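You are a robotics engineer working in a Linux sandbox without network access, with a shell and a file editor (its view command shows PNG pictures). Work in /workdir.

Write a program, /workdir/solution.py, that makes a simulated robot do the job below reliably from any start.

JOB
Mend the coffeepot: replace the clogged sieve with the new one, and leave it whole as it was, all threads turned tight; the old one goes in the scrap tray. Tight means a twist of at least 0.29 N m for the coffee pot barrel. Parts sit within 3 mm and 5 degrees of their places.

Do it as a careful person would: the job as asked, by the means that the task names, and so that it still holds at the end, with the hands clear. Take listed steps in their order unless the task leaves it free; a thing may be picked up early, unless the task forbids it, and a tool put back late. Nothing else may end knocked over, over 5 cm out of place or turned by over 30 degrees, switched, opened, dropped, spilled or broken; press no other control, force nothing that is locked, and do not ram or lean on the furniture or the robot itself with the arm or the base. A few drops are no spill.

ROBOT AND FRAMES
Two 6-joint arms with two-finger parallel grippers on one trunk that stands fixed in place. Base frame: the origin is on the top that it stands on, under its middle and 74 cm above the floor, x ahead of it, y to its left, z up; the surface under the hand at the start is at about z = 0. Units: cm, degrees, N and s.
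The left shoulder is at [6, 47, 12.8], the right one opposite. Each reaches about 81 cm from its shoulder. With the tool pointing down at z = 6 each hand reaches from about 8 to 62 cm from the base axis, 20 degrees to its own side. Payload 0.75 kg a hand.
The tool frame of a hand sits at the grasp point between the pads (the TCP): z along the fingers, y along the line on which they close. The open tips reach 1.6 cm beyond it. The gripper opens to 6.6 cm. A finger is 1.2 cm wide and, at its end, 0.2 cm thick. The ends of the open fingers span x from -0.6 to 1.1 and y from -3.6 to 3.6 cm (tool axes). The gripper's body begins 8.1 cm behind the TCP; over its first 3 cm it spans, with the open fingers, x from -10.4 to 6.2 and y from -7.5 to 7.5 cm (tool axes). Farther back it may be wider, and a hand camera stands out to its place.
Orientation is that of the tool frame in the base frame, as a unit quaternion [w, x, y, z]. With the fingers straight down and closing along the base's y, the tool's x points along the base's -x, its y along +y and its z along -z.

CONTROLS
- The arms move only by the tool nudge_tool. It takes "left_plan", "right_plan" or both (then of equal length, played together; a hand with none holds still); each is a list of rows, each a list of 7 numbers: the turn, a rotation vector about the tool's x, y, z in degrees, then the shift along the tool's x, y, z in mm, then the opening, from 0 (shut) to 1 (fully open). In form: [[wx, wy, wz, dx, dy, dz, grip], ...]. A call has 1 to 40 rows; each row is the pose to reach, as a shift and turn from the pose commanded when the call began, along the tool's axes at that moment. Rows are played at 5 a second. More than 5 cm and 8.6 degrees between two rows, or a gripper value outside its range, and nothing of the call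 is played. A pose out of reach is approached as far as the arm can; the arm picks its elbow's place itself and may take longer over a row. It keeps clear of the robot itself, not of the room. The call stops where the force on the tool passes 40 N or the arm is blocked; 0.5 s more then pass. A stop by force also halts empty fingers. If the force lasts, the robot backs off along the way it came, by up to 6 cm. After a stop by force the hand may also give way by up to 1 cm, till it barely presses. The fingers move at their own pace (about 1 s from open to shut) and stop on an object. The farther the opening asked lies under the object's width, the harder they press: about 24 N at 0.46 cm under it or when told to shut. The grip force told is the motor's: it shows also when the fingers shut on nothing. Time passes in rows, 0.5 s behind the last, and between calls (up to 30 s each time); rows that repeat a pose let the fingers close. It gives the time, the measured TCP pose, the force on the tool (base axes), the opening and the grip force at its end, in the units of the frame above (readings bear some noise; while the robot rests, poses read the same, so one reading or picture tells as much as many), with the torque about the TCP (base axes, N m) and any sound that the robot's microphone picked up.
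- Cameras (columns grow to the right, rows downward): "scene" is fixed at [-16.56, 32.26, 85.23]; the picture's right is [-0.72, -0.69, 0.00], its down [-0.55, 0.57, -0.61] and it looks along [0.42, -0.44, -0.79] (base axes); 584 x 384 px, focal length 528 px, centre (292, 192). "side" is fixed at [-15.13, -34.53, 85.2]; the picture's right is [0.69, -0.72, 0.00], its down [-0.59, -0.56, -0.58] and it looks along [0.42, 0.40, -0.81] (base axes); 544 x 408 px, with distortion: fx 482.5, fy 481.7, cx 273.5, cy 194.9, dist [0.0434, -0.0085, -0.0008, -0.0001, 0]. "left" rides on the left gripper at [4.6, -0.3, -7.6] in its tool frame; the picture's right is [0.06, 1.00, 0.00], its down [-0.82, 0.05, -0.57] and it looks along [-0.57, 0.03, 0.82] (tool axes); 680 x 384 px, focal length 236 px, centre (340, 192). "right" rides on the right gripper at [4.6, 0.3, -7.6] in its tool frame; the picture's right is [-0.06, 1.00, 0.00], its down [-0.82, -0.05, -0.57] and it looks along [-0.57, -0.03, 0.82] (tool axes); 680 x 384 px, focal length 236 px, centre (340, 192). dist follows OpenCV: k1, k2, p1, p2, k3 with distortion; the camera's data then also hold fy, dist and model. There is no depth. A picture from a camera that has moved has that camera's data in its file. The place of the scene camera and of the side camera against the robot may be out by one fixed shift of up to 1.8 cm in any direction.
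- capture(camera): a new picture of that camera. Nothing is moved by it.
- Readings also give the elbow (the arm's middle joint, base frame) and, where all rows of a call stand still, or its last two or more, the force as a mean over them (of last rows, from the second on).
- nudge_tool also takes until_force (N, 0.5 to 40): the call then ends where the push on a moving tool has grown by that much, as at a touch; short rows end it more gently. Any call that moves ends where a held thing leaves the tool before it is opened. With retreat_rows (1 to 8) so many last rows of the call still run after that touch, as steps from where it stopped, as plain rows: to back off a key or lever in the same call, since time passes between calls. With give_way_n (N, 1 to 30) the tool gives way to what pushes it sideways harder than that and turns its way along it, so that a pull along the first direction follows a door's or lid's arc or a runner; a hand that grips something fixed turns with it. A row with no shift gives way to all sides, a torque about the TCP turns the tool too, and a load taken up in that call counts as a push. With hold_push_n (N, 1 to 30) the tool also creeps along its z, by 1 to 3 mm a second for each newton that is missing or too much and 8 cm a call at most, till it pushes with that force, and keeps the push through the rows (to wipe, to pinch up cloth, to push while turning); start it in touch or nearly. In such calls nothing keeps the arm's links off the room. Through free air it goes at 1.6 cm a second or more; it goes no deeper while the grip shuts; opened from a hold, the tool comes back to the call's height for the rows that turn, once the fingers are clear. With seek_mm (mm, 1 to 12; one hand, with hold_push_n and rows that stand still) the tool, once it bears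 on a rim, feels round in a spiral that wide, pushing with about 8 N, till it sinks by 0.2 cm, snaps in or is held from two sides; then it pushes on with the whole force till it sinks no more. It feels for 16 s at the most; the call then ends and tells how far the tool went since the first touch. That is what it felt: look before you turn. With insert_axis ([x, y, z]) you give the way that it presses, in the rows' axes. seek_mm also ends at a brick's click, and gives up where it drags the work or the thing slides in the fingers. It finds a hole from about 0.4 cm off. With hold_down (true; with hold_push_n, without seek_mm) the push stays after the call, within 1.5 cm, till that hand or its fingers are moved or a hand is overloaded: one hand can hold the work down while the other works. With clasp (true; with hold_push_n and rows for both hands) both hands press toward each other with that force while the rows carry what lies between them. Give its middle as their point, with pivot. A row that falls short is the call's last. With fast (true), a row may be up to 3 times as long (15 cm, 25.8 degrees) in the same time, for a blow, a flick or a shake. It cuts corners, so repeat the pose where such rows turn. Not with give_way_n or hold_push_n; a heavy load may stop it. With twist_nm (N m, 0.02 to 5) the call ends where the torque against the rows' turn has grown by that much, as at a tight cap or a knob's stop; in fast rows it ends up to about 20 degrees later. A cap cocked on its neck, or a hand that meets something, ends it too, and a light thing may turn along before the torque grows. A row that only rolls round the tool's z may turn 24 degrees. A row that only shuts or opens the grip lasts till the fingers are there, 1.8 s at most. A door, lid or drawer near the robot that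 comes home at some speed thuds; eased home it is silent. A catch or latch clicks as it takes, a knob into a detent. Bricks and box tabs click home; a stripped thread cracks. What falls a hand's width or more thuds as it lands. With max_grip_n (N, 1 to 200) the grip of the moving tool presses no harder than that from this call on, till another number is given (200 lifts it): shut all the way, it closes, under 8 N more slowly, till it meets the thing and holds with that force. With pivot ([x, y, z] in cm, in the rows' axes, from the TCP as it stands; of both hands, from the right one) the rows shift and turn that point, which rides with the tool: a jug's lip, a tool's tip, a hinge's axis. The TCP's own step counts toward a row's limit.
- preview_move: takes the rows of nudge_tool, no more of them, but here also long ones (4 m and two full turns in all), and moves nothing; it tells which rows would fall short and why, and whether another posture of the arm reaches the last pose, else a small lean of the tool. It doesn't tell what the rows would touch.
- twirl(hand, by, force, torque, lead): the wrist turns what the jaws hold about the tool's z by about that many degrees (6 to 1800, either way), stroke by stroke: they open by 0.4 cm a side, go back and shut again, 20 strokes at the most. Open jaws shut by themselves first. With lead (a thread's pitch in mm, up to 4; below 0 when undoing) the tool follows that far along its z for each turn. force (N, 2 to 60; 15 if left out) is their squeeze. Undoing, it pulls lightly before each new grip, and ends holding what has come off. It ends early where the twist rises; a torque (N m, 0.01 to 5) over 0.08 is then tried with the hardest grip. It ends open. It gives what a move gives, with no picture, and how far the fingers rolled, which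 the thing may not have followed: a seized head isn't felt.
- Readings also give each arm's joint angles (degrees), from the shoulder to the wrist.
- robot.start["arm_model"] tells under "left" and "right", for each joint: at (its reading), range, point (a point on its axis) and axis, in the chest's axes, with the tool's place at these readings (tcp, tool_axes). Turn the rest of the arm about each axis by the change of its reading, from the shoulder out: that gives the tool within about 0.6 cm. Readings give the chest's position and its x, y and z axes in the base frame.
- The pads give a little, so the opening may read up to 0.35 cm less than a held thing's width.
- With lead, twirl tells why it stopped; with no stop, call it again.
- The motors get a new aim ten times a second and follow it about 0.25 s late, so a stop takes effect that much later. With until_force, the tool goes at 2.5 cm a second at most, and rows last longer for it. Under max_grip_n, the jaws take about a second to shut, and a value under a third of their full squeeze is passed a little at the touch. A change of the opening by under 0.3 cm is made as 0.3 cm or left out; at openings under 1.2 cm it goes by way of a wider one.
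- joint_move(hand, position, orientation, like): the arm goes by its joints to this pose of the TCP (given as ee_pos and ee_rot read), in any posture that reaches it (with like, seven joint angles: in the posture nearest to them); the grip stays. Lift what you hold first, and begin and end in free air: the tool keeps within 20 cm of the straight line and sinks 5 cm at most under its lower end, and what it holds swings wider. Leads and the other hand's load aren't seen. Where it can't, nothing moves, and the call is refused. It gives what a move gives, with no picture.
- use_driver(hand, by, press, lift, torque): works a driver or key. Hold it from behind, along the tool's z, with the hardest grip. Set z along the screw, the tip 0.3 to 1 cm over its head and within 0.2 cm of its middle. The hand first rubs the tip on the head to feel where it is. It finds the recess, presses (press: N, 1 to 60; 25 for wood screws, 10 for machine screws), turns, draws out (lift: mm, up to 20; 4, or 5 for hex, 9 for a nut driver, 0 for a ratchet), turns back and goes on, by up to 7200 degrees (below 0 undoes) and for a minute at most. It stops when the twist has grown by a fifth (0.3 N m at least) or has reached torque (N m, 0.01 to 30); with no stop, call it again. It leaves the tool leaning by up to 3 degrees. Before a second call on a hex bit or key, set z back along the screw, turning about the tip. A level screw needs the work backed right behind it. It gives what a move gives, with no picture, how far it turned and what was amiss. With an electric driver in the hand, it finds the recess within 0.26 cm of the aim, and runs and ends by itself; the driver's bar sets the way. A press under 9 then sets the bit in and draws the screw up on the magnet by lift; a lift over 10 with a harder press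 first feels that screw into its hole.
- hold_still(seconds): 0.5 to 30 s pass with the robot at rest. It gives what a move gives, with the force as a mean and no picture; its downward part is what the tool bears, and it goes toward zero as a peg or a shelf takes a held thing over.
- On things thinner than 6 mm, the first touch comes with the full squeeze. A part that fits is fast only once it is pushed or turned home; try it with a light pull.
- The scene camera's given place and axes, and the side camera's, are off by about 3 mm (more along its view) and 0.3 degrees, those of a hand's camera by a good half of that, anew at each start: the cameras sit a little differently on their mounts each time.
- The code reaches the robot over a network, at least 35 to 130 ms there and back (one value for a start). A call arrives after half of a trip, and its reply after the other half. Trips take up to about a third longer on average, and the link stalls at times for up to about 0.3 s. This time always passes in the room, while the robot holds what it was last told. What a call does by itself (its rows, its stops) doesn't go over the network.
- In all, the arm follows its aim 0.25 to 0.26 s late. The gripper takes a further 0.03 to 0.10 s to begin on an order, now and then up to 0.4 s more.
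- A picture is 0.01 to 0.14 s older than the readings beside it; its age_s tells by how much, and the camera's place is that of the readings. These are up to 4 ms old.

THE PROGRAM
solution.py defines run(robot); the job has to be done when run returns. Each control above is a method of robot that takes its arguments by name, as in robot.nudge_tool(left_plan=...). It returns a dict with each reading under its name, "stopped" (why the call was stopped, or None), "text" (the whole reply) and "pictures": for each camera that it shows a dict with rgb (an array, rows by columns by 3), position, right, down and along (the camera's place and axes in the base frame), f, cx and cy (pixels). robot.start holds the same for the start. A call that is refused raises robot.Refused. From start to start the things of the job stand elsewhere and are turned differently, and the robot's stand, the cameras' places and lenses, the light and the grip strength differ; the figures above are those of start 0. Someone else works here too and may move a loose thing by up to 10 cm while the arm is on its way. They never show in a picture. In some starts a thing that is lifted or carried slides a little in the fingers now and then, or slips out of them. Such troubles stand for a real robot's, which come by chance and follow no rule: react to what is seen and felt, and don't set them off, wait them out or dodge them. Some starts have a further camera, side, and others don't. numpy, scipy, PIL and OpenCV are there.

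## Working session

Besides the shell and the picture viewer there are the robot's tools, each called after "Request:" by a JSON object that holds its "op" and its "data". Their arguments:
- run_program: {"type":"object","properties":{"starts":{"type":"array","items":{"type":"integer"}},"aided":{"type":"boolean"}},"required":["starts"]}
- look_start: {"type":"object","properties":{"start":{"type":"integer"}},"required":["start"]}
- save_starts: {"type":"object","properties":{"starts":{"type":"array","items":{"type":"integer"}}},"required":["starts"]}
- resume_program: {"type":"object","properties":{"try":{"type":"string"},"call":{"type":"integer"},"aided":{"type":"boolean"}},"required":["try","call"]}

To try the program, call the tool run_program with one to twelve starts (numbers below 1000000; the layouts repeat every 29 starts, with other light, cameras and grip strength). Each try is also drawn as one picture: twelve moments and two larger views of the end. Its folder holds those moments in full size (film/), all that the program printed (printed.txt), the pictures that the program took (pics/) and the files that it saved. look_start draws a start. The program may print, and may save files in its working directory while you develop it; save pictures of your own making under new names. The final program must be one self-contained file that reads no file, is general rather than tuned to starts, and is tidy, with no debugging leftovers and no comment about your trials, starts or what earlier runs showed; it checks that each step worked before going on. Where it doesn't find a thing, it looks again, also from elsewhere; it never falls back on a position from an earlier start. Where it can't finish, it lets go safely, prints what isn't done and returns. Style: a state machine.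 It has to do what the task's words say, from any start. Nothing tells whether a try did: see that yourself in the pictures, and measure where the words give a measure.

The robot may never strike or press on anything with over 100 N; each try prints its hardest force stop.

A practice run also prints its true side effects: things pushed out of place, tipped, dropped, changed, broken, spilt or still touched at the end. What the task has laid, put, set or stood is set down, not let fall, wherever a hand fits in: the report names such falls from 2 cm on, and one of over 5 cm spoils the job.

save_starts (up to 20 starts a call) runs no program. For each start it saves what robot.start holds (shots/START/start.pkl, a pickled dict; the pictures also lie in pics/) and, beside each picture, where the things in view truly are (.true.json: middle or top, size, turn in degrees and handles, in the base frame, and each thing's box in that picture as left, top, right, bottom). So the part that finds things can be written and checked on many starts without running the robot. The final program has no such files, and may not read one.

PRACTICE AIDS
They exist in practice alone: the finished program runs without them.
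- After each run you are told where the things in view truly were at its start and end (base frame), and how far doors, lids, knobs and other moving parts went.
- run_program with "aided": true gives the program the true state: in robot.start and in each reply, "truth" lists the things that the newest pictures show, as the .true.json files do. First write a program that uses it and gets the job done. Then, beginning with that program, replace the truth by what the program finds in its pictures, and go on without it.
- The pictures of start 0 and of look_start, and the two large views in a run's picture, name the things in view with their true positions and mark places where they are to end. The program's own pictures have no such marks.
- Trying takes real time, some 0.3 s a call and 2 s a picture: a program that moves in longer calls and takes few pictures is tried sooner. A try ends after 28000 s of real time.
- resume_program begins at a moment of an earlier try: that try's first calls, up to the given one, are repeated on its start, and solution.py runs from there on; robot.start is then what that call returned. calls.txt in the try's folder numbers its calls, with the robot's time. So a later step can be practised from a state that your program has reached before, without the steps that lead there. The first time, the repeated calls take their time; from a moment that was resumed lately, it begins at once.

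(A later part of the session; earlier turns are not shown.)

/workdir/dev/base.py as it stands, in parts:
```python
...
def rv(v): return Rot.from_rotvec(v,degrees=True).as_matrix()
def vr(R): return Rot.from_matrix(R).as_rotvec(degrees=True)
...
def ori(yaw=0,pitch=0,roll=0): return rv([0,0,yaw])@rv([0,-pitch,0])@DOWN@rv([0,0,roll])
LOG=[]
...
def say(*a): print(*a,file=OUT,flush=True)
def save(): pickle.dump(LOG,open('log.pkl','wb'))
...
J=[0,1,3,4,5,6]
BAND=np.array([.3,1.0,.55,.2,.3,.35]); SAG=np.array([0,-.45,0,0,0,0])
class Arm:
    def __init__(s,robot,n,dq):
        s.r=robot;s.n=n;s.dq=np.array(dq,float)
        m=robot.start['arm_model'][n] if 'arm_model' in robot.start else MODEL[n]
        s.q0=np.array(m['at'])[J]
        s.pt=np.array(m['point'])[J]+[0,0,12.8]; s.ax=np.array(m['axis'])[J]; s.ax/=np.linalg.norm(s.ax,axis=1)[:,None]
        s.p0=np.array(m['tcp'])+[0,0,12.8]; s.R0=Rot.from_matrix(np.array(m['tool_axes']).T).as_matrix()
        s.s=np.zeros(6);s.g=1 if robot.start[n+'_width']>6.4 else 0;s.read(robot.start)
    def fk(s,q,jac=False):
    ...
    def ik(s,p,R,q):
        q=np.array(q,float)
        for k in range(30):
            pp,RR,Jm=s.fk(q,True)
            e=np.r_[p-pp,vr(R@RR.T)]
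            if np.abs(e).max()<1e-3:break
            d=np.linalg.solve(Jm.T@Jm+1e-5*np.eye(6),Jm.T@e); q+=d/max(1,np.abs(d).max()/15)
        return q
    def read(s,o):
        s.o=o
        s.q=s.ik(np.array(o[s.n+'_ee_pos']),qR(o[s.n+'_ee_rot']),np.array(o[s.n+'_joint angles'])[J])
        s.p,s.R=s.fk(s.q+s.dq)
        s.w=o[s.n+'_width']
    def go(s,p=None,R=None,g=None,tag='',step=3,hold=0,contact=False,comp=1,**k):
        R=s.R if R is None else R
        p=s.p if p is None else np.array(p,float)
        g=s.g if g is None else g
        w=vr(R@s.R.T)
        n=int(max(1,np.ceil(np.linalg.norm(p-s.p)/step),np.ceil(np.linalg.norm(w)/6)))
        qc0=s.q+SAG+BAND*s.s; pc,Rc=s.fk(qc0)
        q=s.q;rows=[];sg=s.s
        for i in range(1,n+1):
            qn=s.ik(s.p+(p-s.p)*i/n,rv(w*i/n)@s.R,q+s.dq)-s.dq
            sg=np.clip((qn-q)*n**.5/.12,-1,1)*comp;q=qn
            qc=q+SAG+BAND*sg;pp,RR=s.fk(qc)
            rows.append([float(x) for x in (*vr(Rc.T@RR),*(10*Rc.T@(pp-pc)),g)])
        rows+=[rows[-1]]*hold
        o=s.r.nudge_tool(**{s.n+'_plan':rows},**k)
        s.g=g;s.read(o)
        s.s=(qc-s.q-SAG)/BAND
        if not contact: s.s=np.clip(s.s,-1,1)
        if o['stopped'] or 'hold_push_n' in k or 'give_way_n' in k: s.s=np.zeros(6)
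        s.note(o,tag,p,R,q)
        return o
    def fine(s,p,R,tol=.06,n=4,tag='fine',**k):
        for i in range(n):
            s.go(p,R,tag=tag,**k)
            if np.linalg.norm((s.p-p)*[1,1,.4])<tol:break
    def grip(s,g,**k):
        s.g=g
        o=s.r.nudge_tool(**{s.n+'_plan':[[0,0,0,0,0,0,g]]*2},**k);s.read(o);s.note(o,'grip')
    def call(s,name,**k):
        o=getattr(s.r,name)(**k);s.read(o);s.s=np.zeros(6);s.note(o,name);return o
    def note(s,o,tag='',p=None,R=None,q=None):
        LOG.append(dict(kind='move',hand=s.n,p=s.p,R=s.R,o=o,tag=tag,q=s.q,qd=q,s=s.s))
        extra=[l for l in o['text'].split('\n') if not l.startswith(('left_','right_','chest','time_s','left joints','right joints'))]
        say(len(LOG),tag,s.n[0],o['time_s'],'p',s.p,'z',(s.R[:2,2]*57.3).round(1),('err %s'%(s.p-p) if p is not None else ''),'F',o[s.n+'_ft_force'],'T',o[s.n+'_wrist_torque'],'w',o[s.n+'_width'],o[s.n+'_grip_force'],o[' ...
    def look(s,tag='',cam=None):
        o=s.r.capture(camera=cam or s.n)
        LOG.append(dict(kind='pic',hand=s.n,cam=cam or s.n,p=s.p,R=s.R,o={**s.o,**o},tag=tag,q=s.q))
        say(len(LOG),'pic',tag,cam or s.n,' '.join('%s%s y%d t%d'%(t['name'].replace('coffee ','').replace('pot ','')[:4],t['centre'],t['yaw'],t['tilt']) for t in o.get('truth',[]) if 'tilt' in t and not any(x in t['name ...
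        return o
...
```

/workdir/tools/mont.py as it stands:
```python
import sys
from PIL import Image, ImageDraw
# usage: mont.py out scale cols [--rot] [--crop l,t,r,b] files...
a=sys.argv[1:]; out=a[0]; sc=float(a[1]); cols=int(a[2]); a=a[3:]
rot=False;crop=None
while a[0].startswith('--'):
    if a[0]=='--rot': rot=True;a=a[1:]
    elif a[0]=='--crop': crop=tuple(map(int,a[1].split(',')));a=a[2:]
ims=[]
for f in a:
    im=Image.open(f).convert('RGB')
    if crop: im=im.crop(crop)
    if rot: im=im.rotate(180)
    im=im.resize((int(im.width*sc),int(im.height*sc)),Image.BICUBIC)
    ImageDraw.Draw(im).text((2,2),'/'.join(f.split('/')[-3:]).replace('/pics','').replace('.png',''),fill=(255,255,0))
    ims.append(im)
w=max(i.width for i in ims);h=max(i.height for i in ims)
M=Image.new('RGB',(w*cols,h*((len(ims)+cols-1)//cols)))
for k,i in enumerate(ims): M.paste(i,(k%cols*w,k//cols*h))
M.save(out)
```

```bash
cd /workdir; ls runs/007_start0 runs/007_start0/pics; cat runs/007_start0/out.txt | cut -c1-260; tail -5 runs/007_start0/calls.txt | cut -c1-200; cat tools/geo.py; cat tools/ba.py | head -120
```

```text
runs/007_start0:
calls.txt
film
film.png
log.pkl
out.txt
pics
printed.txt
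solution.py

runs/007_start0/pics:
104_right.json
104_right.png
110_right.json
110_right.png
112_left.json
112_left.png
115_left.json
115_left.png
116_right.json
116_right.png
120_left.json
120_left.png
2  r 91.3 p [35.64 -7.55 11.41] z [-25.   41.7] err [0.09 0.   0.37] F [-10.6, -5.6, 0.8] T [-0.11, -0.16, -0.12] w 6.59 0.0  
3 fine r 92.3 p [33.64 -4.67  9.12] z [-25.2  41.6] err [-0.17 -0.02  0.2 ] F [2.7, 0.4, 4.3] T [-0.02, 0.1, 0.21] w 6.59 0.0  
4 fine r 93.1 p [33.72 -4.56  8.74] z [-25.3  41.6] err [-0.08  0.08 -0.18] F [-10.4, -7.8, 1.9] T [-0.04, 0.04, 0.18] w 6.59 0.1  
5 pic handle right jug[28.5,4.1,4.8] y-59 t0 new [32.5,19.5,2.1] y23 t12 tamp[16.0,25.9,4.8] y-59 t0 lid[17.7,17.0,2.3] y-50 t0 barr[28.4,4.4,11.7] y-59 t0 clog[28.4,4.4,9.9] y-59 t0 kitc[75.0,1.0,17.7] y0 t0
6 grip r 94.6 p [33.88 -4.52  8.85] z [-25.1  41.7]  F [-9.2, -6.3, 1.9] T [0.11, 0.17, 0.07] w 3.59 0.0  
7 fine r 95.6 p [31.82 -1.61  6.74] z [-25.3  41.7] err [-0.24  0.12 -0.06] F [-8.8, -8.4, 3.2] T [-0.02, 0.09, 0.22] w 3.59 0.0  
8 fine r 96.3 p [32.02 -1.58  6.82] z [-25.   41.7] err [-0.04  0.16  0.02] F [-3.4, -2.7, -1.9] T [0.06, 0.02, 0.01] w 3.59 0.1  
9 fine r 97.1 p [32.08 -1.66  6.75] z [-25.   41.6] err [ 0.02  0.08 -0.05] F [5.6, 6.2, -0.5] T [-0.02, -0.02, -0.07] w 3.59 0.0  
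10 pic handle right jug[28.5,4.1,4.8] y-59 t0 new [32.5,19.5,2.1] y23 t12 tamp[16.0,25.9,4.8] y-59 t0 lid[17.7,17.0,2.3] y-50 t0 barr[28.4,4.4,11.7] y-59 t0 clog[28.4,4.4,9.9] y-59 t0 kitc[75.0,1.0,17.7] y0 t0
11  l 98.6 p [23.26  4.88 23.58] z [-0.5  0.8] err [ 0.26 -0.12 -0.42] F [-4.1, 12.7, -7.1] T [-0.24, -0.03, -0.04] w 6.55 0.1  
12 pic hold left jug[28.5,4.1,4.8] y-59 t0 new [32.5,19.5,2.1] y23 t12 tamp[16.0,25.9,4.8] y-59 t0 lid[17.7,17.0,2.3] y-50 t0 barr[28.4,4.4,11.7] y-59 t0 clog[28.4,4.4,9.9] y-59 t0 kitc[75.0,1.0,17.7] y0 t0
13 grip r 100.1 p [32.   -1.8   6.61] z [-25.1  41.4]  F [3.0, 4.2, 0.9] T [0.06, -0.09, -0.11] w 1.18 24.1  
14 pic held left jug[28.8,4.2,4.8] y-60 t1 new [32.5,19.5,2.1] y23 t12 tamp[16.0,25.9,4.8] y-59 t0 lid[17.7,17.0,2.3] y-50 t0 barr[28.7,4.5,11.7] y-60 t0 clog[28.7,4.5,9.9] y-60 t1 kitc[75.0,1.0,17.7] y0 t0
15 pic held right jug[28.8,4.2,4.8] y-60 t0 new [32.5,19.5,2.1] y23 t12 tamp[16.0,25.9,4.8] y-59 t0 lid[17.7,17.0,2.3] y-50 t0 barr[28.7,4.5,11.7] y-60 t0 clog[28.7,4.5,9.9] y-60 t0 kitc[75.0,1.0,17.7] y0 t0
16 fine l 101.5 p [28.49  3.98 17.66] z [-0.3  1.1] err [ 0.09 -0.37 -0.34] F [-2.0, 1.3, 2.3] T [0.19, 0.21, 0.02] w 6.55 0.1  
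17 fine l 102.4 p [28.51  4.09 17.09] z [-0.3  0. ] err [ 0.11 -0.26 -0.91] F [5.3, -14.2, 9.0] T [0.38, 0.16, 0.0] w 6.47 0.0  
18 fine l 103.2 p [28.49  4.35 17.11] z [-0.4  0.7] err [ 0.09  0.   -0.89] F [3.0, -6.5, -0.8] T [-0.29, -0.01, -0.06] w 6.55 0.1  
19 pic barrel left jug[28.8,4.2,4.8] y-60 t0 new [32.5,19.5,2.1] y23 t12 tamp[16.0,25.9,4.8] y-59 t0 lid[17.7,17.0,2.3] y-50 t0 barr[28.6,4.5,11.7] y-60 t0 clog[28.6,4.5,9.9] y-60 t0 kitc[75.0,1.0,17.7] y0 t0
97 100.3 s capture
98 101.5 s nudge_tool
99 102.4 s nudge_tool
100 103.2 s nudge_tool
101 103.2 s capture
import sys; sys.path.insert(0,'/workdir/tools')
from kin import *
import cv2
np.set_printoptions(precision=2,suppress=True,linewidth=200)
def load(run): return pickle.load(open(f'/workdir/runs/{run}/log.pkl','rb'))
def pics(run): return {i+1:e for i,e in enumerate(load(run)) if e['kind']=='pic'}
def cam(e):
    h=e['cam'];p=e['o']['pictures'][h]
    Rc=Rot.from_matrix(np.stack([p['right'],p['down'],p['along']],1)).as_matrix()
    Rm=qR(e['o'][h+'_ee_rot']);pm=np.array(e['o'][h+'_ee_pos'])
    D=e['R']@Rm.T
    return e['p']+D@(p['position']-pm),D@Rc,p['f'],p['rgb']
def proj(c,P):
    q=(np.asarray(P)-c[0])@c[1];return q[...,:2]/q[...,2:]*c[2]+[339.5,191.5]
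def rect(c,o,u,v,ur,vr_,s=40,gamma=1):
    a=np.arange(ur[0],ur[1],1/s);b=np.arange(vr_[1],vr_[0],-1/s)
    P=np.array(o)+a[None,:,None]*np.array(u)+b[:,None,None]*np.array(v)
    m=proj(c,P).astype(np.float32);im=cv2.remap(c[3],m[...,0],m[...,1],cv2.INTER_CUBIC)
    im=((im/255)**gamma*255).astype(np.uint8)
    ov=im.copy()
    for x in range(int(np.ceil(ur[0])),int(ur[1])+1):
        X=int((x-ur[0])*s);cv2.line(ov,(X,0),(X,len(b)),(0,255,255),1);cv2.putText(im,str(x),(X+2,12),0,.4,(255,255,0))
    for y in range(int(np.ceil(vr_[0])),int(vr_[1])+1):
        Y=int((vr_[1]-y)*s);cv2.line(ov,(0,Y),(len(a),Y),(0,255,255),1);cv2.putText(im,str(y),(2,Y-2),0,.4,(255,255,0))
    return cv2.addWeighted(im,.75,ov,.25,0)
def show(ims,f='/tmp/a.png',cols=9):
    h=max(i.shape[0] for i in ims);rows=[]
    for k in range(0,len(ims),cols):
        rows.append(np.hstack([np.pad(i,((0,h-i.shape[0]),(0,0),(0,0))) for i in ims[k:k+cols]]))
    w=max(r.shape[1] for r in rows)
    cv2.imwrite(f,np.vstack([np.pad(r,((0,0),(0,w-r.shape[1]),(0,0))) for r in rows])[...,::-1])
import sys; sys.path.insert(0,'/workdir/tools')
from kin import *
import cv2
from scipy.optimize import least_squares
from scipy.sparse import lil_matrix
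np.set_printoptions(precision=2,suppress=True,linewidth=200)
def camR(p): return Rot.from_matrix(np.stack([p['right'],p['down'],p['along']],1)).as_matrix()
def bundle(L):
    st=L[0]['o'];T={t['name']:t for t in st['truth']}
    last=None
    for e in L:
        if e['kind']=='pic': e['o']={**last,**e['o']}
        else: last=e['o']
    pics=[e for e in L if e['kind']=='pic' and e['cam'] in('left','right')]
    P=[e['o']['pictures'][e['cam']] for e in pics]
    sift=cv2.SIFT_create(1500,contrastThreshold=0.02)
    F=[];E=[]
    for p in P:
        g=cv2.cvtColor(p['rgb'],cv2.COLOR_RGB2GRAY)
        dark=cv2.morphologyEx((cv2.GaussianBlur(g,(0,0),1.5)<48).astype(np.uint8),cv2.MORPH_OPEN,np.ones((9,9)))
        m=1-cv2.dilate(dark,np.ones((13,13)))
        F.append(sift.detectAndCompute(g,m))
        im=cv2.GaussianBlur(p['rgb'].astype(np.float32),(0,0),.7)
        gr=(im[...,1]-im[...,0])/(im.sum(2)+30)
        mk=(gr>0.0).astype(np.uint8); mk&=(im[...,1]>im[...,2]*1.08); mk=cv2.morphologyEx(mk,cv2.MORPH_OPEN,np.ones((3,3)))
        n,lab,stt,_=cv2.connectedComponentsWithStats(mk)
        pts=np.zeros((0,2))
        if n>1:
            k=1+np.argmax(stt[1:,4])
            if stt[k,4]>1500:
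                big=cv2.resize((lab==k).astype(np.float32),None,fx=4,fy=4)>.5
                c=max(cv2.findContours(big.astype(np.uint8),cv2.RETR_EXTERNAL,cv2.CHAIN_APPROX_NONE)[0],key=len)[::24,0]
                c=(c+.5)/4
                ok=(c[:,0]>3)&(c[:,0]<676)&(c[:,1]>3)&(c[:,1]<380);c=c[ok]
                pts=c[m[c[:,1].astype(int),c[:,0].astype(int)]>0]
        E.append(pts)
    par={}
    def find(a):
        while par.setdefault(a,a)!=a:a=par[a]
        return a
    bf=cv2.BFMatcher()
    for i in range(len(P)):
        for j in range(i):
            if F[i][1] is None or F[j][1] is None: continue
            ms=[a for a,b in bf.knnMatch(F[i][1],F[j][1],k=2) if a.distance<.7*b.distance]
            if len(ms)<12:continue
            a=np.float32([F[i][0][m.queryIdx].pt for m in ms]);b=np.float32([F[j][0][m.trainIdx].pt for m in ms])
            H,inl=cv2.findHomography(a,b,cv2.RANSAC,2.)
            if inl is None or inl.sum()<12:continue
            for m,k in zip(ms,inl[:,0]):
                if k: par[find((i,m.queryIdx))]=find((j,m.trainIdx))
    tr={}
    for a in list(par):tr.setdefault(find(a),[]).append(a)
    tr=[t for t in tr.values() if len(t)>=3 and len({a[0] for a in t})==len(t)]
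    tr.sort(key=len,reverse=True)
    cnt=np.zeros(len(P));keep=[]
    for t in tr:
        if min(cnt[a[0]] for a in t)<60:
            keep.append(t)
            for a in t:cnt[a[0]]+=1
    C=np.array([p['position'] for p in P]);Rs=np.array([camR(p) for p in P]);f=np.array([p['f'] for p in P])
    lf=T['coffee pot leaflet'];yaw=np.radians(lf['yaw']+90);nrm=np.array([np.cos(yaw)*.89,np.sin(yaw)*.89,-.45]);p0=np.array(lf['centre'])-3*np.array([np.cos(yaw),np.sin(yaw),0])
    X=[];ob=[]
    for t in keep:
        xs=[]
        for i,k in t:
            u=np.array(F[i][0][k].pt)+.5;d=Rs[i]@np.r_[(u-[340,192])/f[i],1];s=nrm@(p0-C[i])/(nrm@d);xs.append(C[i]+s*d)
        x=np.median(xs,0)
        if np.linalg.norm(x-p0)>26 or x[2]<0 or x[2]>26: continue
        for i,k in t: ob.append((i,len(X),*(np.array(F[i][0][k].pt)+.5)))
        X.append(x)
    X=np.array(X);ob=np.array(ob);oi=ob[:,0].astype(int);oj=ob[:,1].astype(int)
    ei=np.concatenate([[i]*len(e) for i,e in enumerate(E)]).astype(int);eu=np.concatenate(E)
    bd=T['coffee pot board'];n=len(P)
    def res(x):
        c=x[:6*n].reshape(n,6);Rr=Rot.from_rotvec(c[:,3:],degrees=True).as_matrix()@Rs;Cc=C+c[:,:3]
        XX=x[6*n+1:].reshape(-1,3)
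        q=np.einsum('ni,nij->nj',XX[oj]-Cc[oi],Rr[oi]);r1=(q[:,:2]/q[:,2:]*f[oi,None]+[340,192]-ob[:,2:]).ravel()
        d=np.einsum('nij,nj->ni',Rr[ei],np.c_[(eu-[340,192])/f[ei,None],np.ones(len(ei))]);s=(.8-Cc[ei,2])/d[:,2]
        w=Cc[ei,:2]+s[:,None]*d[:,:2]-bd['centre'][:2];a=np.radians(bd['yaw']+x[6*n])
        w=np.abs(w@np.array([[np.cos(a),-np.sin(a)],[np.sin(a),np.cos(a)]]))-7.5
        r2=(np.linalg.norm(np.maximum(w,0),axis=1)+np.minimum(w.max(1),0)-1)*f[ei]/s
        return np.r_[r1,r2,c[:,:3].ravel()*.1,c[:,3:].ravel()*.02,x[6*n]*10]
    x=np.r_[np.zeros(6*n+1),X.ravel()]
    m=len(res(x));S=lil_matrix((m,len(x)),dtype=int)
    for k in range(len(ob)):
        S[2*k:2*k+2,6*oi[k]:6*oi[k]+6]=1;S[2*k:2*k+2,6*n+1+3*oj[k]:6*n+4+3*oj[k]]=1
    o=2*len(ob)
    for k in range(len(ei)):S[o+k,6*ei[k]:6*ei[k]+6]=1;S[o+k,6*n]=1
    o+=len(ei)
    for k in range(n):
        S[o+3*k:o+3*k+3,6*k:6*k+3]=1;S[o+3*n+3*k:o+3*n+3*k+3,6*k+3:6*k+6]=1
    S[-1,6*n]=1
    from scipy.optimize._numdiff import approx_derivative, group_columns
    from scipy.sparse import diags, identity
    from scipy.sparse.linalg import spsolve
    gp=group_columns(S);lam=1e-2
    for sc in [8]*6+[3]*6+[1]*8+[.6]*8:
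        r=res(x);Jm=approx_derivative(res,x,method='2-point',abs_step=1e-5,sparsity=(S,gp))
        w=1/(1+(r/sc)**2);w[o:]=1
        H=(Jm.T@diags(w)@Jm).tocsc();x=x-spsolve(H+lam*identity(len(x)),Jm.T@(w*r))
    r=res(x);print('median',np.median(np.abs(r[:2*len(ob)])),np.median(np.abs(r[2*len(ob):o])),len(X))
    c=x[:6*n].reshape(n,6);out=[]
    for i,e in enumerate(pics):
        h=e['cam'];tcp=np.array(e['o'][h+'_ee_pos']);dR=Rot.from_rotvec(c[i,3:],degrees=True).as_matrix()
        dt=C[i]+c[i,:3]+dR@(tcp-C[i])-tcp
        q=np.array(e['o'][h+'_joint angles'])[J];k=Kin(st,h);Rm=qR(e['o'][h+'_ee_rot']);qm=k.ik(tcp,Rm,q)
        dq=k.ik(tcp+dt,dR@Rm,q)-qm
        print(e['tag'].ljust(6),h[0],(oi==i).sum(),(ei==i).sum(),tcp,'dtcp',dt,'drot',c[i,3:],'dq',dq)
        out.append((h,q,dt,c[i,3:],dq,(oi==i).sum(),(ei==i).sum()))
    return out
if __name__=='__main__':
    for f in sys.argv[1:]: pickle.dump(bundle(pickle.load(open(f+'/log.pkl','rb'))),open(f+'/ba.pkl','wb'))
```

View /workdir/start0/pics/000_scene.png

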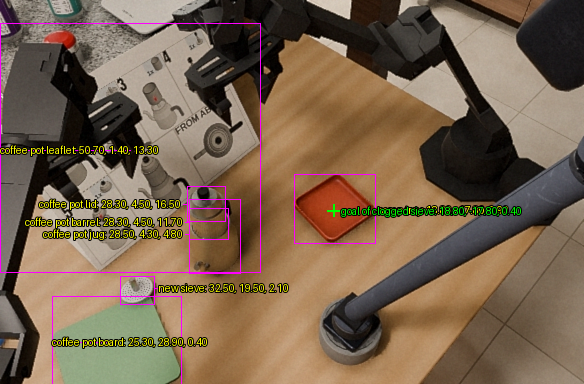

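```bash
cd /workdir; cat > dev/e5.py <<'EOF'
def run(robot):
    LOG.append(dict(kind='start',o=robot.start))
    L=Arm(robot,'left',[-1.3,-1.25,.1,2.1,-.15,2.2]);R=Arm(robot,'right',[.2,1,-2.3,-2.1,4.3,-.3])
    try:
        c=np.array([28.6,4.5,0]);Z=np.array([0,0,1.]);D=ori()
        L.fine(c+Z*17,D,n=2,comp=.7);L.look('above')
        L.go(c+Z*14.0,D,step=.5,until_force=15,comp=.7);L.look('around')
        L.grip(0);L.look('grip');L.look('grip','scene');L.look('grip','side')
        o=L.call('twirl',hand='left',by=-360,force=30,lead=-2);say(o['text']);L.look('tw1');L.look('tw1','side')
        o=L.call('twirl',hand='left',by=-720,force=30,lead=-2);say(o['text']);L.look('tw2');L.look('tw2','side')
    finally: save()
EOF
cat dev/base.py dev/e5.py > solution.py
```

```text
(no output)
```

Request:
{"op": "resume_program", "data": {"try": "007_start0", "call": 100, "aided": true}}

```text
start 0: the program ran to its end; ended at 127 s after 15 calls; force stops 0; side effects: pasado jug is still touched; picture: runs/008_start0/film.png
truly, at the start (base frame, cm): coffee pot jug middle [28.5, 4.3, 4.8], turned -59.0 degrees; new sieve middle [32.5, 19.5, 2.1], turned 23.0 degrees; coffee pot lid middle [28.3, 4.5, 16.5], turned -59.0 degrees; coffee pot barrel middle [28.3, 4.5, 11.7], turned -59.0 degrees; pasado scrap top [18.8, -17.8, 0.4], turned -98.0 degrees; coffee pot leaflet middle [50.7, 1.4, 13.3], turned -88.0 degrees; coffee pot board middle [25.3, 28.9, 0.4], turned -107.0 degrees; scrap tray middle [18.8, -17.8, 0.9], turned -98.0 degrees; blue school t-shirt middle [45.0, 47.4, 3.2], its own corners (two of the hem, then the upper outer ends) [[37.1, 46.9, 0.1], [44.3, 47.8, 0.1], [50.0, 37.6, 0.1], [39.5, 55.1, 0.1]], the middle of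 its top edge [53.4, 45.2, 0.5], 20% lying open
truly, at the end (base frame, cm): coffee pot jug middle [28.8, 4.5, 5.0], turned -62.0 degrees; new sieve middle [32.5, 19.5, 2.1], turned 23.0 degrees; coffee tamper middle [16.0, 25.9, 4.8], turned -59.0 degrees; coffee pot lid middle [17.7, 17.0, 2.3], turned -50.0 degrees; coffee pot barrel middle [28.4, 5.0, 11.9], turned -44.0 degrees; clogged sieve middle [28.5, 4.9, 10.1], turned -62.0 degrees; pasado scrap top [18.8, -17.8, 0.4], turned -98.0 degrees; coffee pot leaflet middle [50.7, 1.4, 13.3], turned -88.0 degrees; scrap tray middle [18.8, -17.8, 0.9], turned -98.0 degrees; coffee pot board middle [25.3, 28.9, 0.4], turned -107.0 degrees; kitchen timer middle [75.0, 1.0, 17.7], turned 0.0 degrees
truly, parts that move: dial turns from 0 (shut) to 355 (open) degrees: 0 at the start, 0 to 0 on the way, 0 at the end
```

```bash
cd /workdir; cat runs/008_start0/out.txt | grep -v '^left_\|^right_\|^chest' | cut -c1-420; ls runs/008_start0/pics; ./py tools/mont.py /tmp/a.png 1 2 runs/008_start0/pics/*left.png runs/008_start0/pics/*side.png
```

```text
2 fine l 103.9 p [28.49  4.68 17.28] z [0.1 0. ] err [-0.11  0.18  0.28] F [6.0, -14.9, 3.3] T [0.24, 0.06, 0.04] w 6.55 0.1  
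3 fine l 104.7 p [28.58  4.6  17.4 ] z [ 0.4 -0.3] err [-0.02  0.1   0.4 ] F [-4.2, 9.0, -4.4] T [-0.05, 0.04, -0.01] w 6.55 0.0  
4 pic above left jug[28.8,4.2,4.8] y-60 t0 new [32.5,19.5,2.1] y23 t12 tamp[16.0,25.9,4.8] y-59 t0 lid[17.7,17.0,2.3] y-50 t0 barr[28.6,4.5,11.7] y-60 t0 clog[28.6,4.5,9.9] y-60 t0 kitc[75.0,1.0,17.7] y0 t0
5  l 106.1 p [28.5   4.59 17.11] z [ 0.3 -0.5] err [-0.1   0.09  3.11] F [-3.2, 6.3, -4.3] T [-0.25, -0.15, 0.0] w 6.55 0.1 stopped in row 3 (left hand): the force on the tool changed by as much as was asked; the commanded pose now lies on the row's line, as far along as the tool got ["stopped in row 3 (left hand): the force on the tool changed by as much as was asked; the commanded pose now lies on the row's line, a
6 pic around left jug[28.8,4.2,4.8] y-60 t0 new [32.5,19.5,2.1] y23 t12 tamp[16.0,25.9,4.8] y-59 t0 lid[17.7,17.0,2.3] y-50 t0 barr[28.6,4.5,11.7] y-60 t0 clog[28.6,4.5,9.9] y-60 t0 kitc[75.0,1.0,17.7] y0 t0
7 grip l 108.0 p [27.83  3.99 17.39] z [ 0.1 -1.3]  F [-1.6, -6.1, 0.4] T [-0.07, 0.05, -0.29] w 0.74 24.6  
8 pic grip left jug[28.6,5.0,5.1] y-63 t4 new [32.5,19.5,2.1] y23 t12 tamp[16.0,25.9,4.8] y-59 t0 lid[17.7,17.0,2.3] y-50 t0 barr[28.5,5.8,12.0] y-63 t4 clog[28.5,5.7,10.2] y-63 t4 kitc[75.0,1.0,17.7] y0 t0
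9 pic grip scene jug[28.6,5.0,5.1] y-63 t4 new [32.5,19.5,2.1] y23 t12 tamp[16.0,25.9,4.8] y-59 t0 lid[17.7,17.0,2.3] y-50 t0 barr[28.5,5.8,12.0] y-63 t4 clog[28.5,5.7,10.2] y-63 t4 kitc[75.0,1.0,17.7] y0 t0
10 pic grip side jug[28.6,5.0,5.1] y-63 t4 new [32.5,19.5,2.1] y23 t12 tamp[16.0,25.9,4.8] y-59 t0 lid[17.7,17.0,2.3] y-50 t0 barr[28.5,5.8,12.0] y-63 t4 clog[28.5,5.7,10.2] y-63 t4 kitc[75.0,1.0,17.7] y0 t0
11 twirl l 124.4 p [28.03  3.99 17.67] z [ 0.3 -0.4]  F [2.3, -7.0, 2.4] T [0.21, 0.1, 0.0] w 0.0 19.0 the grip shut on nothing ['fingers rolled: -17.0', 'strokes: 1', 'stopped: the grip shut on nothing']
time_s: 124.4
fingers rolled: -17.0
strokes: 1
stopped: the grip shut on nothing
12 pic tw1 left jug[28.8,4.5,5.0] y-62 t3 new [32.5,19.5,2.1] y23 t12 tamp[16.0,25.9,4.8] y-59 t0 lid[17.7,17.0,2.3] y-50 t0 barr[28.5,5.0,11.9] y-45 t3 clog[28.5,4.9,10.1] y-62 t3 kitc[75.0,1.0,17.7] y0 t0
13 pic tw1 side jug[28.8,4.5,5.0] y-62 t3 new [32.5,19.5,2.1] y23 t12 tamp[16.0,25.9,4.8] y-59 t0 lid[17.7,17.0,2.3] y-50 t0 barr[28.5,5.0,11.9] y-45 t3 clog[28.5,4.9,10.1] y-62 t3 kitc[75.0,1.0,17.7] y0 t0
14 twirl l 126.6 p [28.03  4.   17.65] z [ 0.3 -0.3]  F [2.3, -4.8, 2.4] T [0.2, 0.1, 0.04] w 0.0 19.0 the jaws are shut, and hold nothing ['fingers rolled: 0.0', 'strokes: 0', 'stopped: the jaws are shut, and hold nothing']
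time_s: 126.6
fingers rolled: 0.0
strokes: 0
stopped: the jaws are shut, and hold nothing
15 pic tw2 left jug[28.8,4.5,5.0] y-62 t3 new [32.5,19.5,2.1] y23 t12 tamp[16.0,25.9,4.8] y-59 t0 lid[17.7,17.0,2.3] y-50 t0 barr[28.4,5.0,11.9] y-44 t3 clog[28.5,4.9,10.1] y-62 t3 kitc[75.0,1.0,17.7] y0 t0
16 pic tw2 side jug[28.8,4.5,5.0] y-62 t3 new [32.5,19.5,2.1] y23 t12 tamp[16.0,25.9,4.8] y-59 t0 lid[17.7,17.0,2.3] y-50 t0 barr[28.4,5.0,11.9] y-44 t3 clog[28.5,4.9,10.1] y-62 t3 kitc[75.0,1.0,17.7] y0 t0
124_left.json
124_left.png
126_left.json
126_left.png
129_left.json
129_left.png
130_scene.json
130_scene.png
131_side.json
131_side.png
134_left.json
134_left.png
135_side.json
135_side.png
137_left.json
137_left.png
138_side.json
138_side.png
```

View /tmp/a.png

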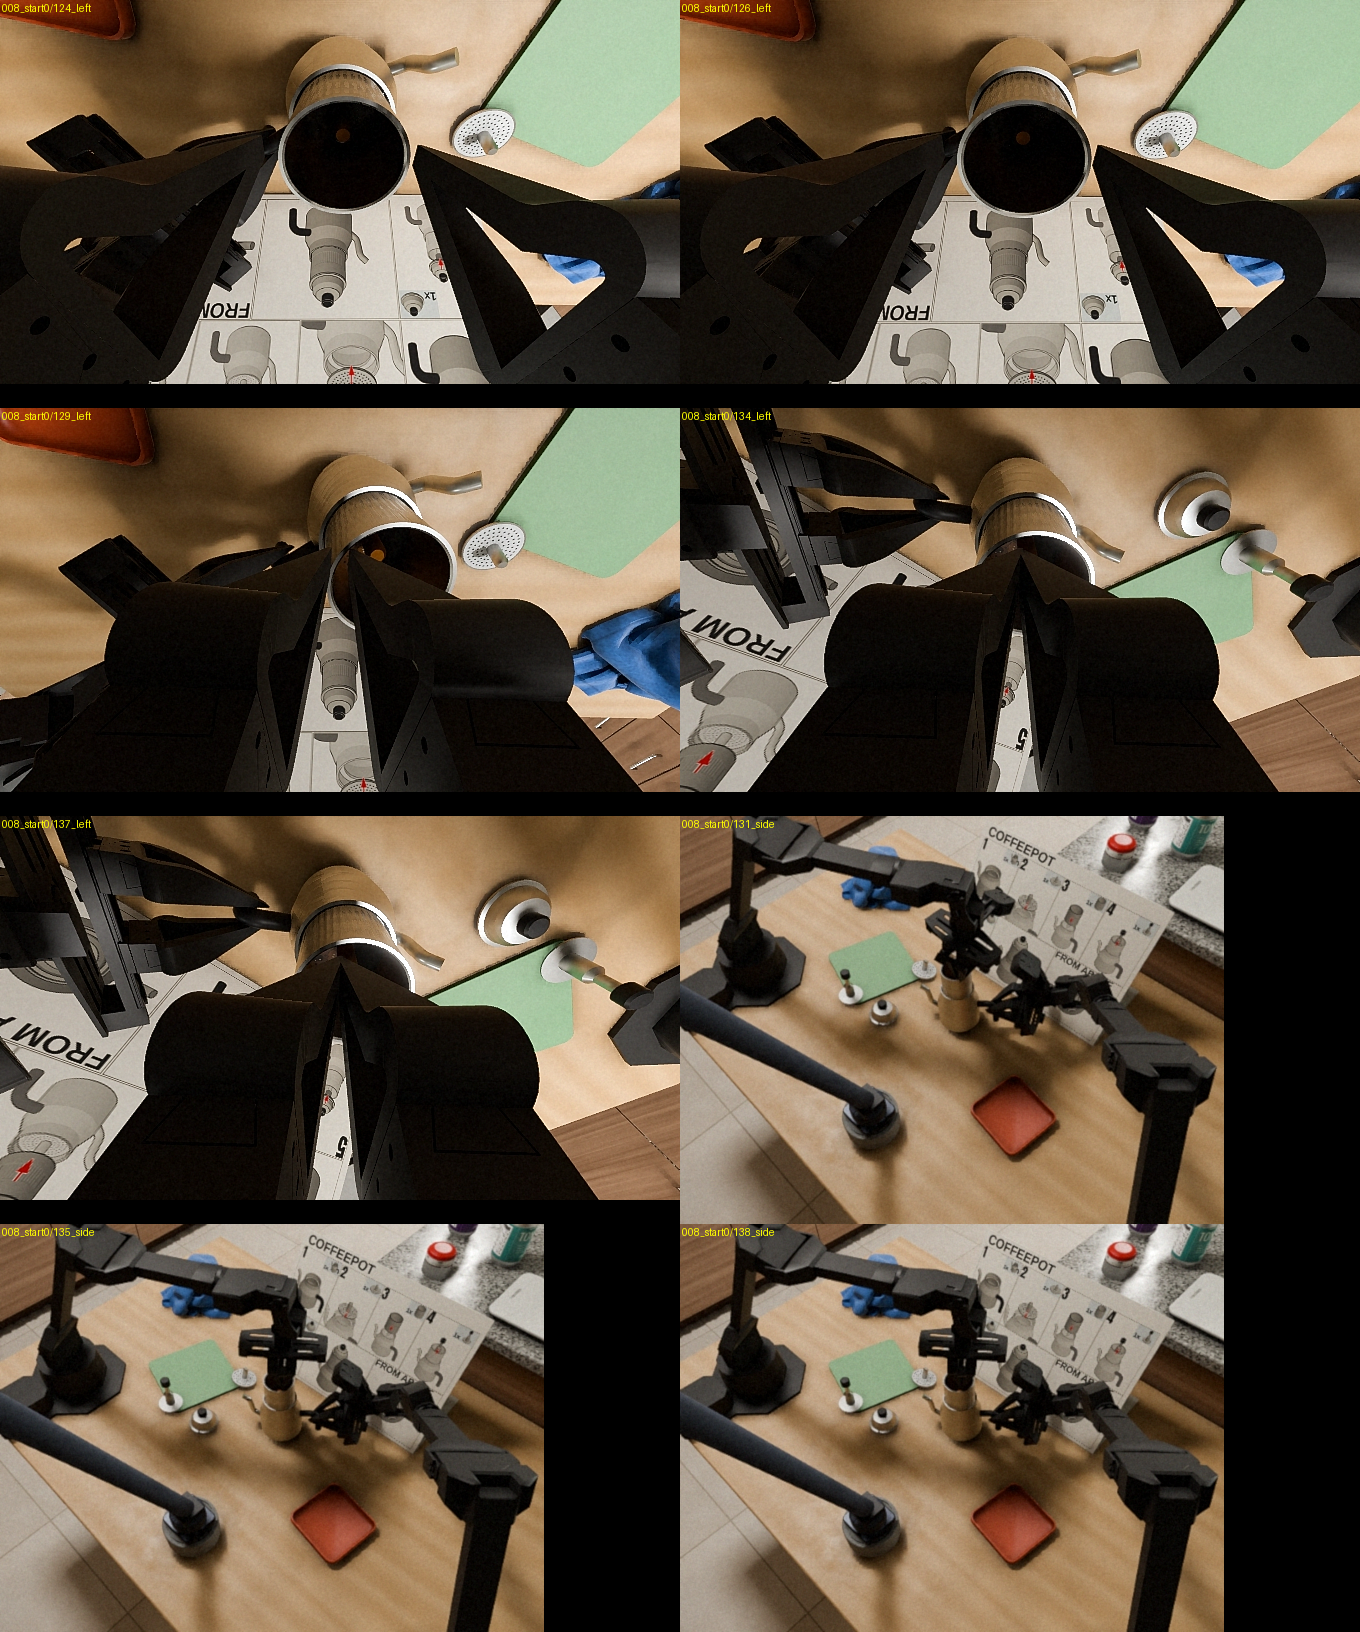

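```bash
cd /workdir; python3 - <<'EOF'
s=open('dev/base.py').read()
a=s.index("    def go(s,");b=s.index("    def grip(s,")
new='''    def go(s,p=None,R=None,g=None,tag='',step=3,hold=0,eps=.03,**k):
        R=s.R if R is None else R
        p=s.p if p is None else np.array(p,float)
        g=s.g if g is None else g
        w=vr(R@s.R.T)
        n=int(max(1,np.ceil(np.linalg.norm(p-s.p)/step),np.ceil(np.linalg.norm(w)/6)))
        q0=s.q;e0=s.e;pc,Rc=s.fk(s.q+SAG+s.e)
        q=s.q;rows=[];e=s.e.copy();d=np.zeros(6);mark=q.copy()
        for i in range(1,n+1):
            q=s.ik(s.p+(p-s.p)*i/n,rv(w*i/n)@s.R,q+s.dq)-s.dq
            m=np.abs(q-mark)>eps
            d[m]=np.sign(q-mark)[m];mark[m]=q[m]
            e=np.where(d*e<KAP*s.b,d*KAP*s.b,e)*(d!=0)+e*(d==0)
            push=np.where(s.stuck*d>0,d*.06,0)
            qc=q+SAG+e+push;pp,RR=s.fk(qc)
            rows.append([float(x) for x in (*vr(Rc.T@RR),*(10*Rc.T@(pp-pc)),g)])
        rows+=[rows[-1]]*hold
        o=s.r.nudge_tool(**{s.n+'_plan':rows},**k)
        s.g=g;s.read(o)
        e=qc-s.q-SAG
        moved=(s.q-q0)*d>np.minimum(.08,.6*np.abs(q-q0))
        s.stuck=np.where(moved,0,d)
        s.e=np.where(moved,d*s.b,e)
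        if o['stopped'] or 'hold_push_n' in k or 'give_way_n' in k: s.e=np.zeros(6);s.stuck=np.zeros(6)
        s.note(o,tag,p,R,q,dict(q0=q0,e0=e0,dc=qc-(q0+SAG+e0),d=d))
        return o
    def fine(s,p,R,tol=.06,n=4,tag='fine',**k):
        for i in range(n):
            s.go(p,R,tag=tag,**k)
            if np.linalg.norm((s.p-p)*[1,1,.4])<tol:break
'''
s=s[:a]+new+s[b:]
s=s.replace("s.s=np.zeros(6);s.g=1","s.e=np.zeros(6);s.stuck=np.zeros(6);s.b=BAND.copy();s.g=1")
s=s.replace("s.read(o);s.s=np.zeros(6);s.note(o,name)","s.read(o);s.e=np.zeros(6);s.note(o,name)")
s=s.replace("def note(s,o,tag='',p=None,R=None,q=None):","def note(s,o,tag='',p=None,R=None,q=None,x={}):").replace("qd=q,s=s.s))","qd=q,e=s.e,**x))")
s=s.replace("BAND=np.array([.3,1.0,.55,.2,.3,.35])","KAP=.75;BAND=np.array([.22,1.05,.52,.2,.3,.35])")
open('dev/base.py','w').write(s)
EOF
cat > dev/e6.py <<'EOF'
def run(robot):
    LOG.append(dict(kind='start',o=robot.start))
    L=Arm(robot,'left',np.zeros(6));R=Arm(robot,'right',np.zeros(6))
    rng=np.random.default_rng(1)
    try:
        R.go([25,-22,26],ori())
        D=ori();Z=np.array([0,0,1.])
        for k in range(8):
            c=np.array([20,24,0])+np.r_[rng.uniform(-4,8),rng.uniform(-8,0),0] if k%2 else np.array([22,0,0])+np.r_[rng.uniform(-2,2),rng.uniform(3,5),0]
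            L.go(c+Z*27,D,tag='far')
            L.fine(c+Z*25.5,D,n=4,tol=.0)
            c=c+np.r_[rng.normal(0,.2,2),0]
            for z in (24.8,24.1,23.4): L.go(c+Z*z,D,tag='down',step=.5)
        say(robot.preview_move(left_plan=[[0,0,0,0,0,0,1]]))
        for p in ([22,5,25],[22.3,5,25],[22.3,5.3,24.5]):
            L.call('joint_move',hand='left',position=p,orientation=[0,0,1,0]);say(L.o['text'])
        L.call('hold_still',seconds=3)
        L.call('hold_still',seconds=10)
    finally: save()
EOF
cat dev/base.py dev/e6.py > solution.py
```

```text
(no output)
```

Request:
{"op": "run_program", "data": {"starts": [0,22,5], "aided": true}}

```text
start 0: the program ran to its end; ended at 84 s after 71 calls; force stops 0; side effects: none; picture: runs/009_start0/film.png
truly, at the start (base frame, cm): coffee pot jug middle [28.5, 4.3, 4.8], turned -59.0 degrees; new sieve middle [32.5, 19.5, 2.1], turned 23.0 degrees; coffee pot lid middle [28.3, 4.5, 16.5], turned -59.0 degrees; coffee pot barrel middle [28.3, 4.5, 11.7], turned -59.0 degrees; pasado scrap top [18.8, -17.8, 0.4], turned -98.0 degrees; coffee pot leaflet middle [50.7, 1.4, 13.3], turned -88.0 degrees; coffee pot board middle [25.3, 28.9, 0.4], turned -107.0 degrees; scrap tray middle [18.8, -17.8, 0.9], turned -98.0 degrees; blue school t-shirt middle [45.0, 47.4, 3.2], its own corners (two of the hem, then the upper outer ends) [[37.1, 46.9, 0.1], [44.3, 47.8, 0.1], [50.0, 37.6, 0.1], [39.5, 55.1, 0.1]], the middle of its top edge [53.4, 45.2, 0.5], 20% lying open
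truly, at the end (base frame, cm): coffee pot jug middle [28.5, 4.3, 4.8], turned -59.0 degrees; new sieve middle [32.5, 19.5, 2.1], turned 23.0 degrees; coffee pot lid middle [28.3, 4.5, 16.5], turned -59.0 degrees; coffee pot barrel middle [28.3, 4.5, 11.7], turned -59.0 degrees; pasado scrap top [18.8, -17.8, 0.4], turned -98.0 degrees; scrap tray middle [18.8, -17.8, 0.9], turned -98.0 degrees; coffee pot leaflet middle [50.7, 1.4, 13.3], turned -88.0 degrees; coffee pot board middle [25.3, 28.9, 0.4], turned -107.0 degrees

start 22: the program ran to its end; ended at 86 s after 71 calls; force stops 0; side effects: none; picture: runs/009_start22/film.png
truly, at the start (base frame, cm): coffee pot jug middle [26.6, 0.8, 4.8], turned -121.0 degrees; new sieve middle [33.5, 20.3, 2.4], turned -141.0 degrees; coffee pot lid middle [26.7, 1.0, 16.5], turned -121.0 degrees; coffee pot barrel middle [26.7, 1.0, 11.7], turned -121.0 degrees; pasado scrap top [27.5, -20.7, 0.4], turned -91.0 degrees; scrap tray middle [27.5, -20.7, 0.9], turned -91.0 degrees; coffee pot board middle [29.7, 23.9, 0.4], turned -90.0 degrees; coffee pot leaflet middle [52.9, 3.3, 13.3], turned -93.0 degrees
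truly, at the end (base frame, cm): coffee pot jug middle [26.6, 0.8, 4.8], turned -121.0 degrees; new sieve middle [33.5, 20.3, 2.4], turned -141.0 degrees; coffee pot lid middle [26.7, 1.0, 16.5], turned -121.0 degrees; coffee pot barrel middle [26.7, 1.0, 11.7], turned -121.0 degrees; pasado scrap top [27.5, -20.7, 0.4], turned -91.0 degrees; scrap tray middle [27.5, -20.7, 0.9], turned -91.0 degrees; coffee pot board middle [29.7, 23.9, 0.4], turned -90.0 degrees; coffee pot leaflet middle [52.9, 3.3, 13.3], turned -93.0 degrees

start 5: the program ran to its end; ended at 81 s after 71 calls; force stops 0; side effects: none; picture: runs/009_start5/film.png
truly, at the start (base frame, cm): coffee pot jug middle [24.9, -0.2, 4.8], turned -153.0 degrees; new sieve middle [37.4, 22.2, 2.3], turned 31.0 degrees; coffee pot lid middle [25.1, -0.1, 16.5], turned -153.0 degrees; coffee pot barrel middle [25.1, -0.1, 11.7], turned -153.0 degrees; pasado scrap top [28.0, -21.9, 0.4], turned -92.0 degrees; scrap tray middle [28.0, -21.9, 0.9], turned -92.0 degrees; coffee pot board middle [28.5, 22.7, 0.4], turned -97.0 degrees; coffee pot leaflet middle [54.7, -9.3, 13.3], turned -79.0 degrees
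truly, at the end (base frame, cm): coffee pot jug middle [24.9, -0.2, 4.8], turned -153.0 degrees; new sieve middle [37.4, 22.2, 2.3], turned 31.0 degrees; coffee pot lid middle [25.1, -0.1, 16.5], turned -153.0 degrees; coffee pot barrel middle [25.1, -0.1, 11.7], turned -153.0 degrees; pasado scrap top [28.0, -21.9, 0.4], turned -92.0 degrees; scrap tray middle [28.0, -21.9, 0.9], turned -92.0 degrees; coffee pot board middle [28.5, 22.7, 0.4], turned -97.0 degrees; coffee pot leaflet middle [54.7, -9.3, 13.3], turned -79.0 degrees
```

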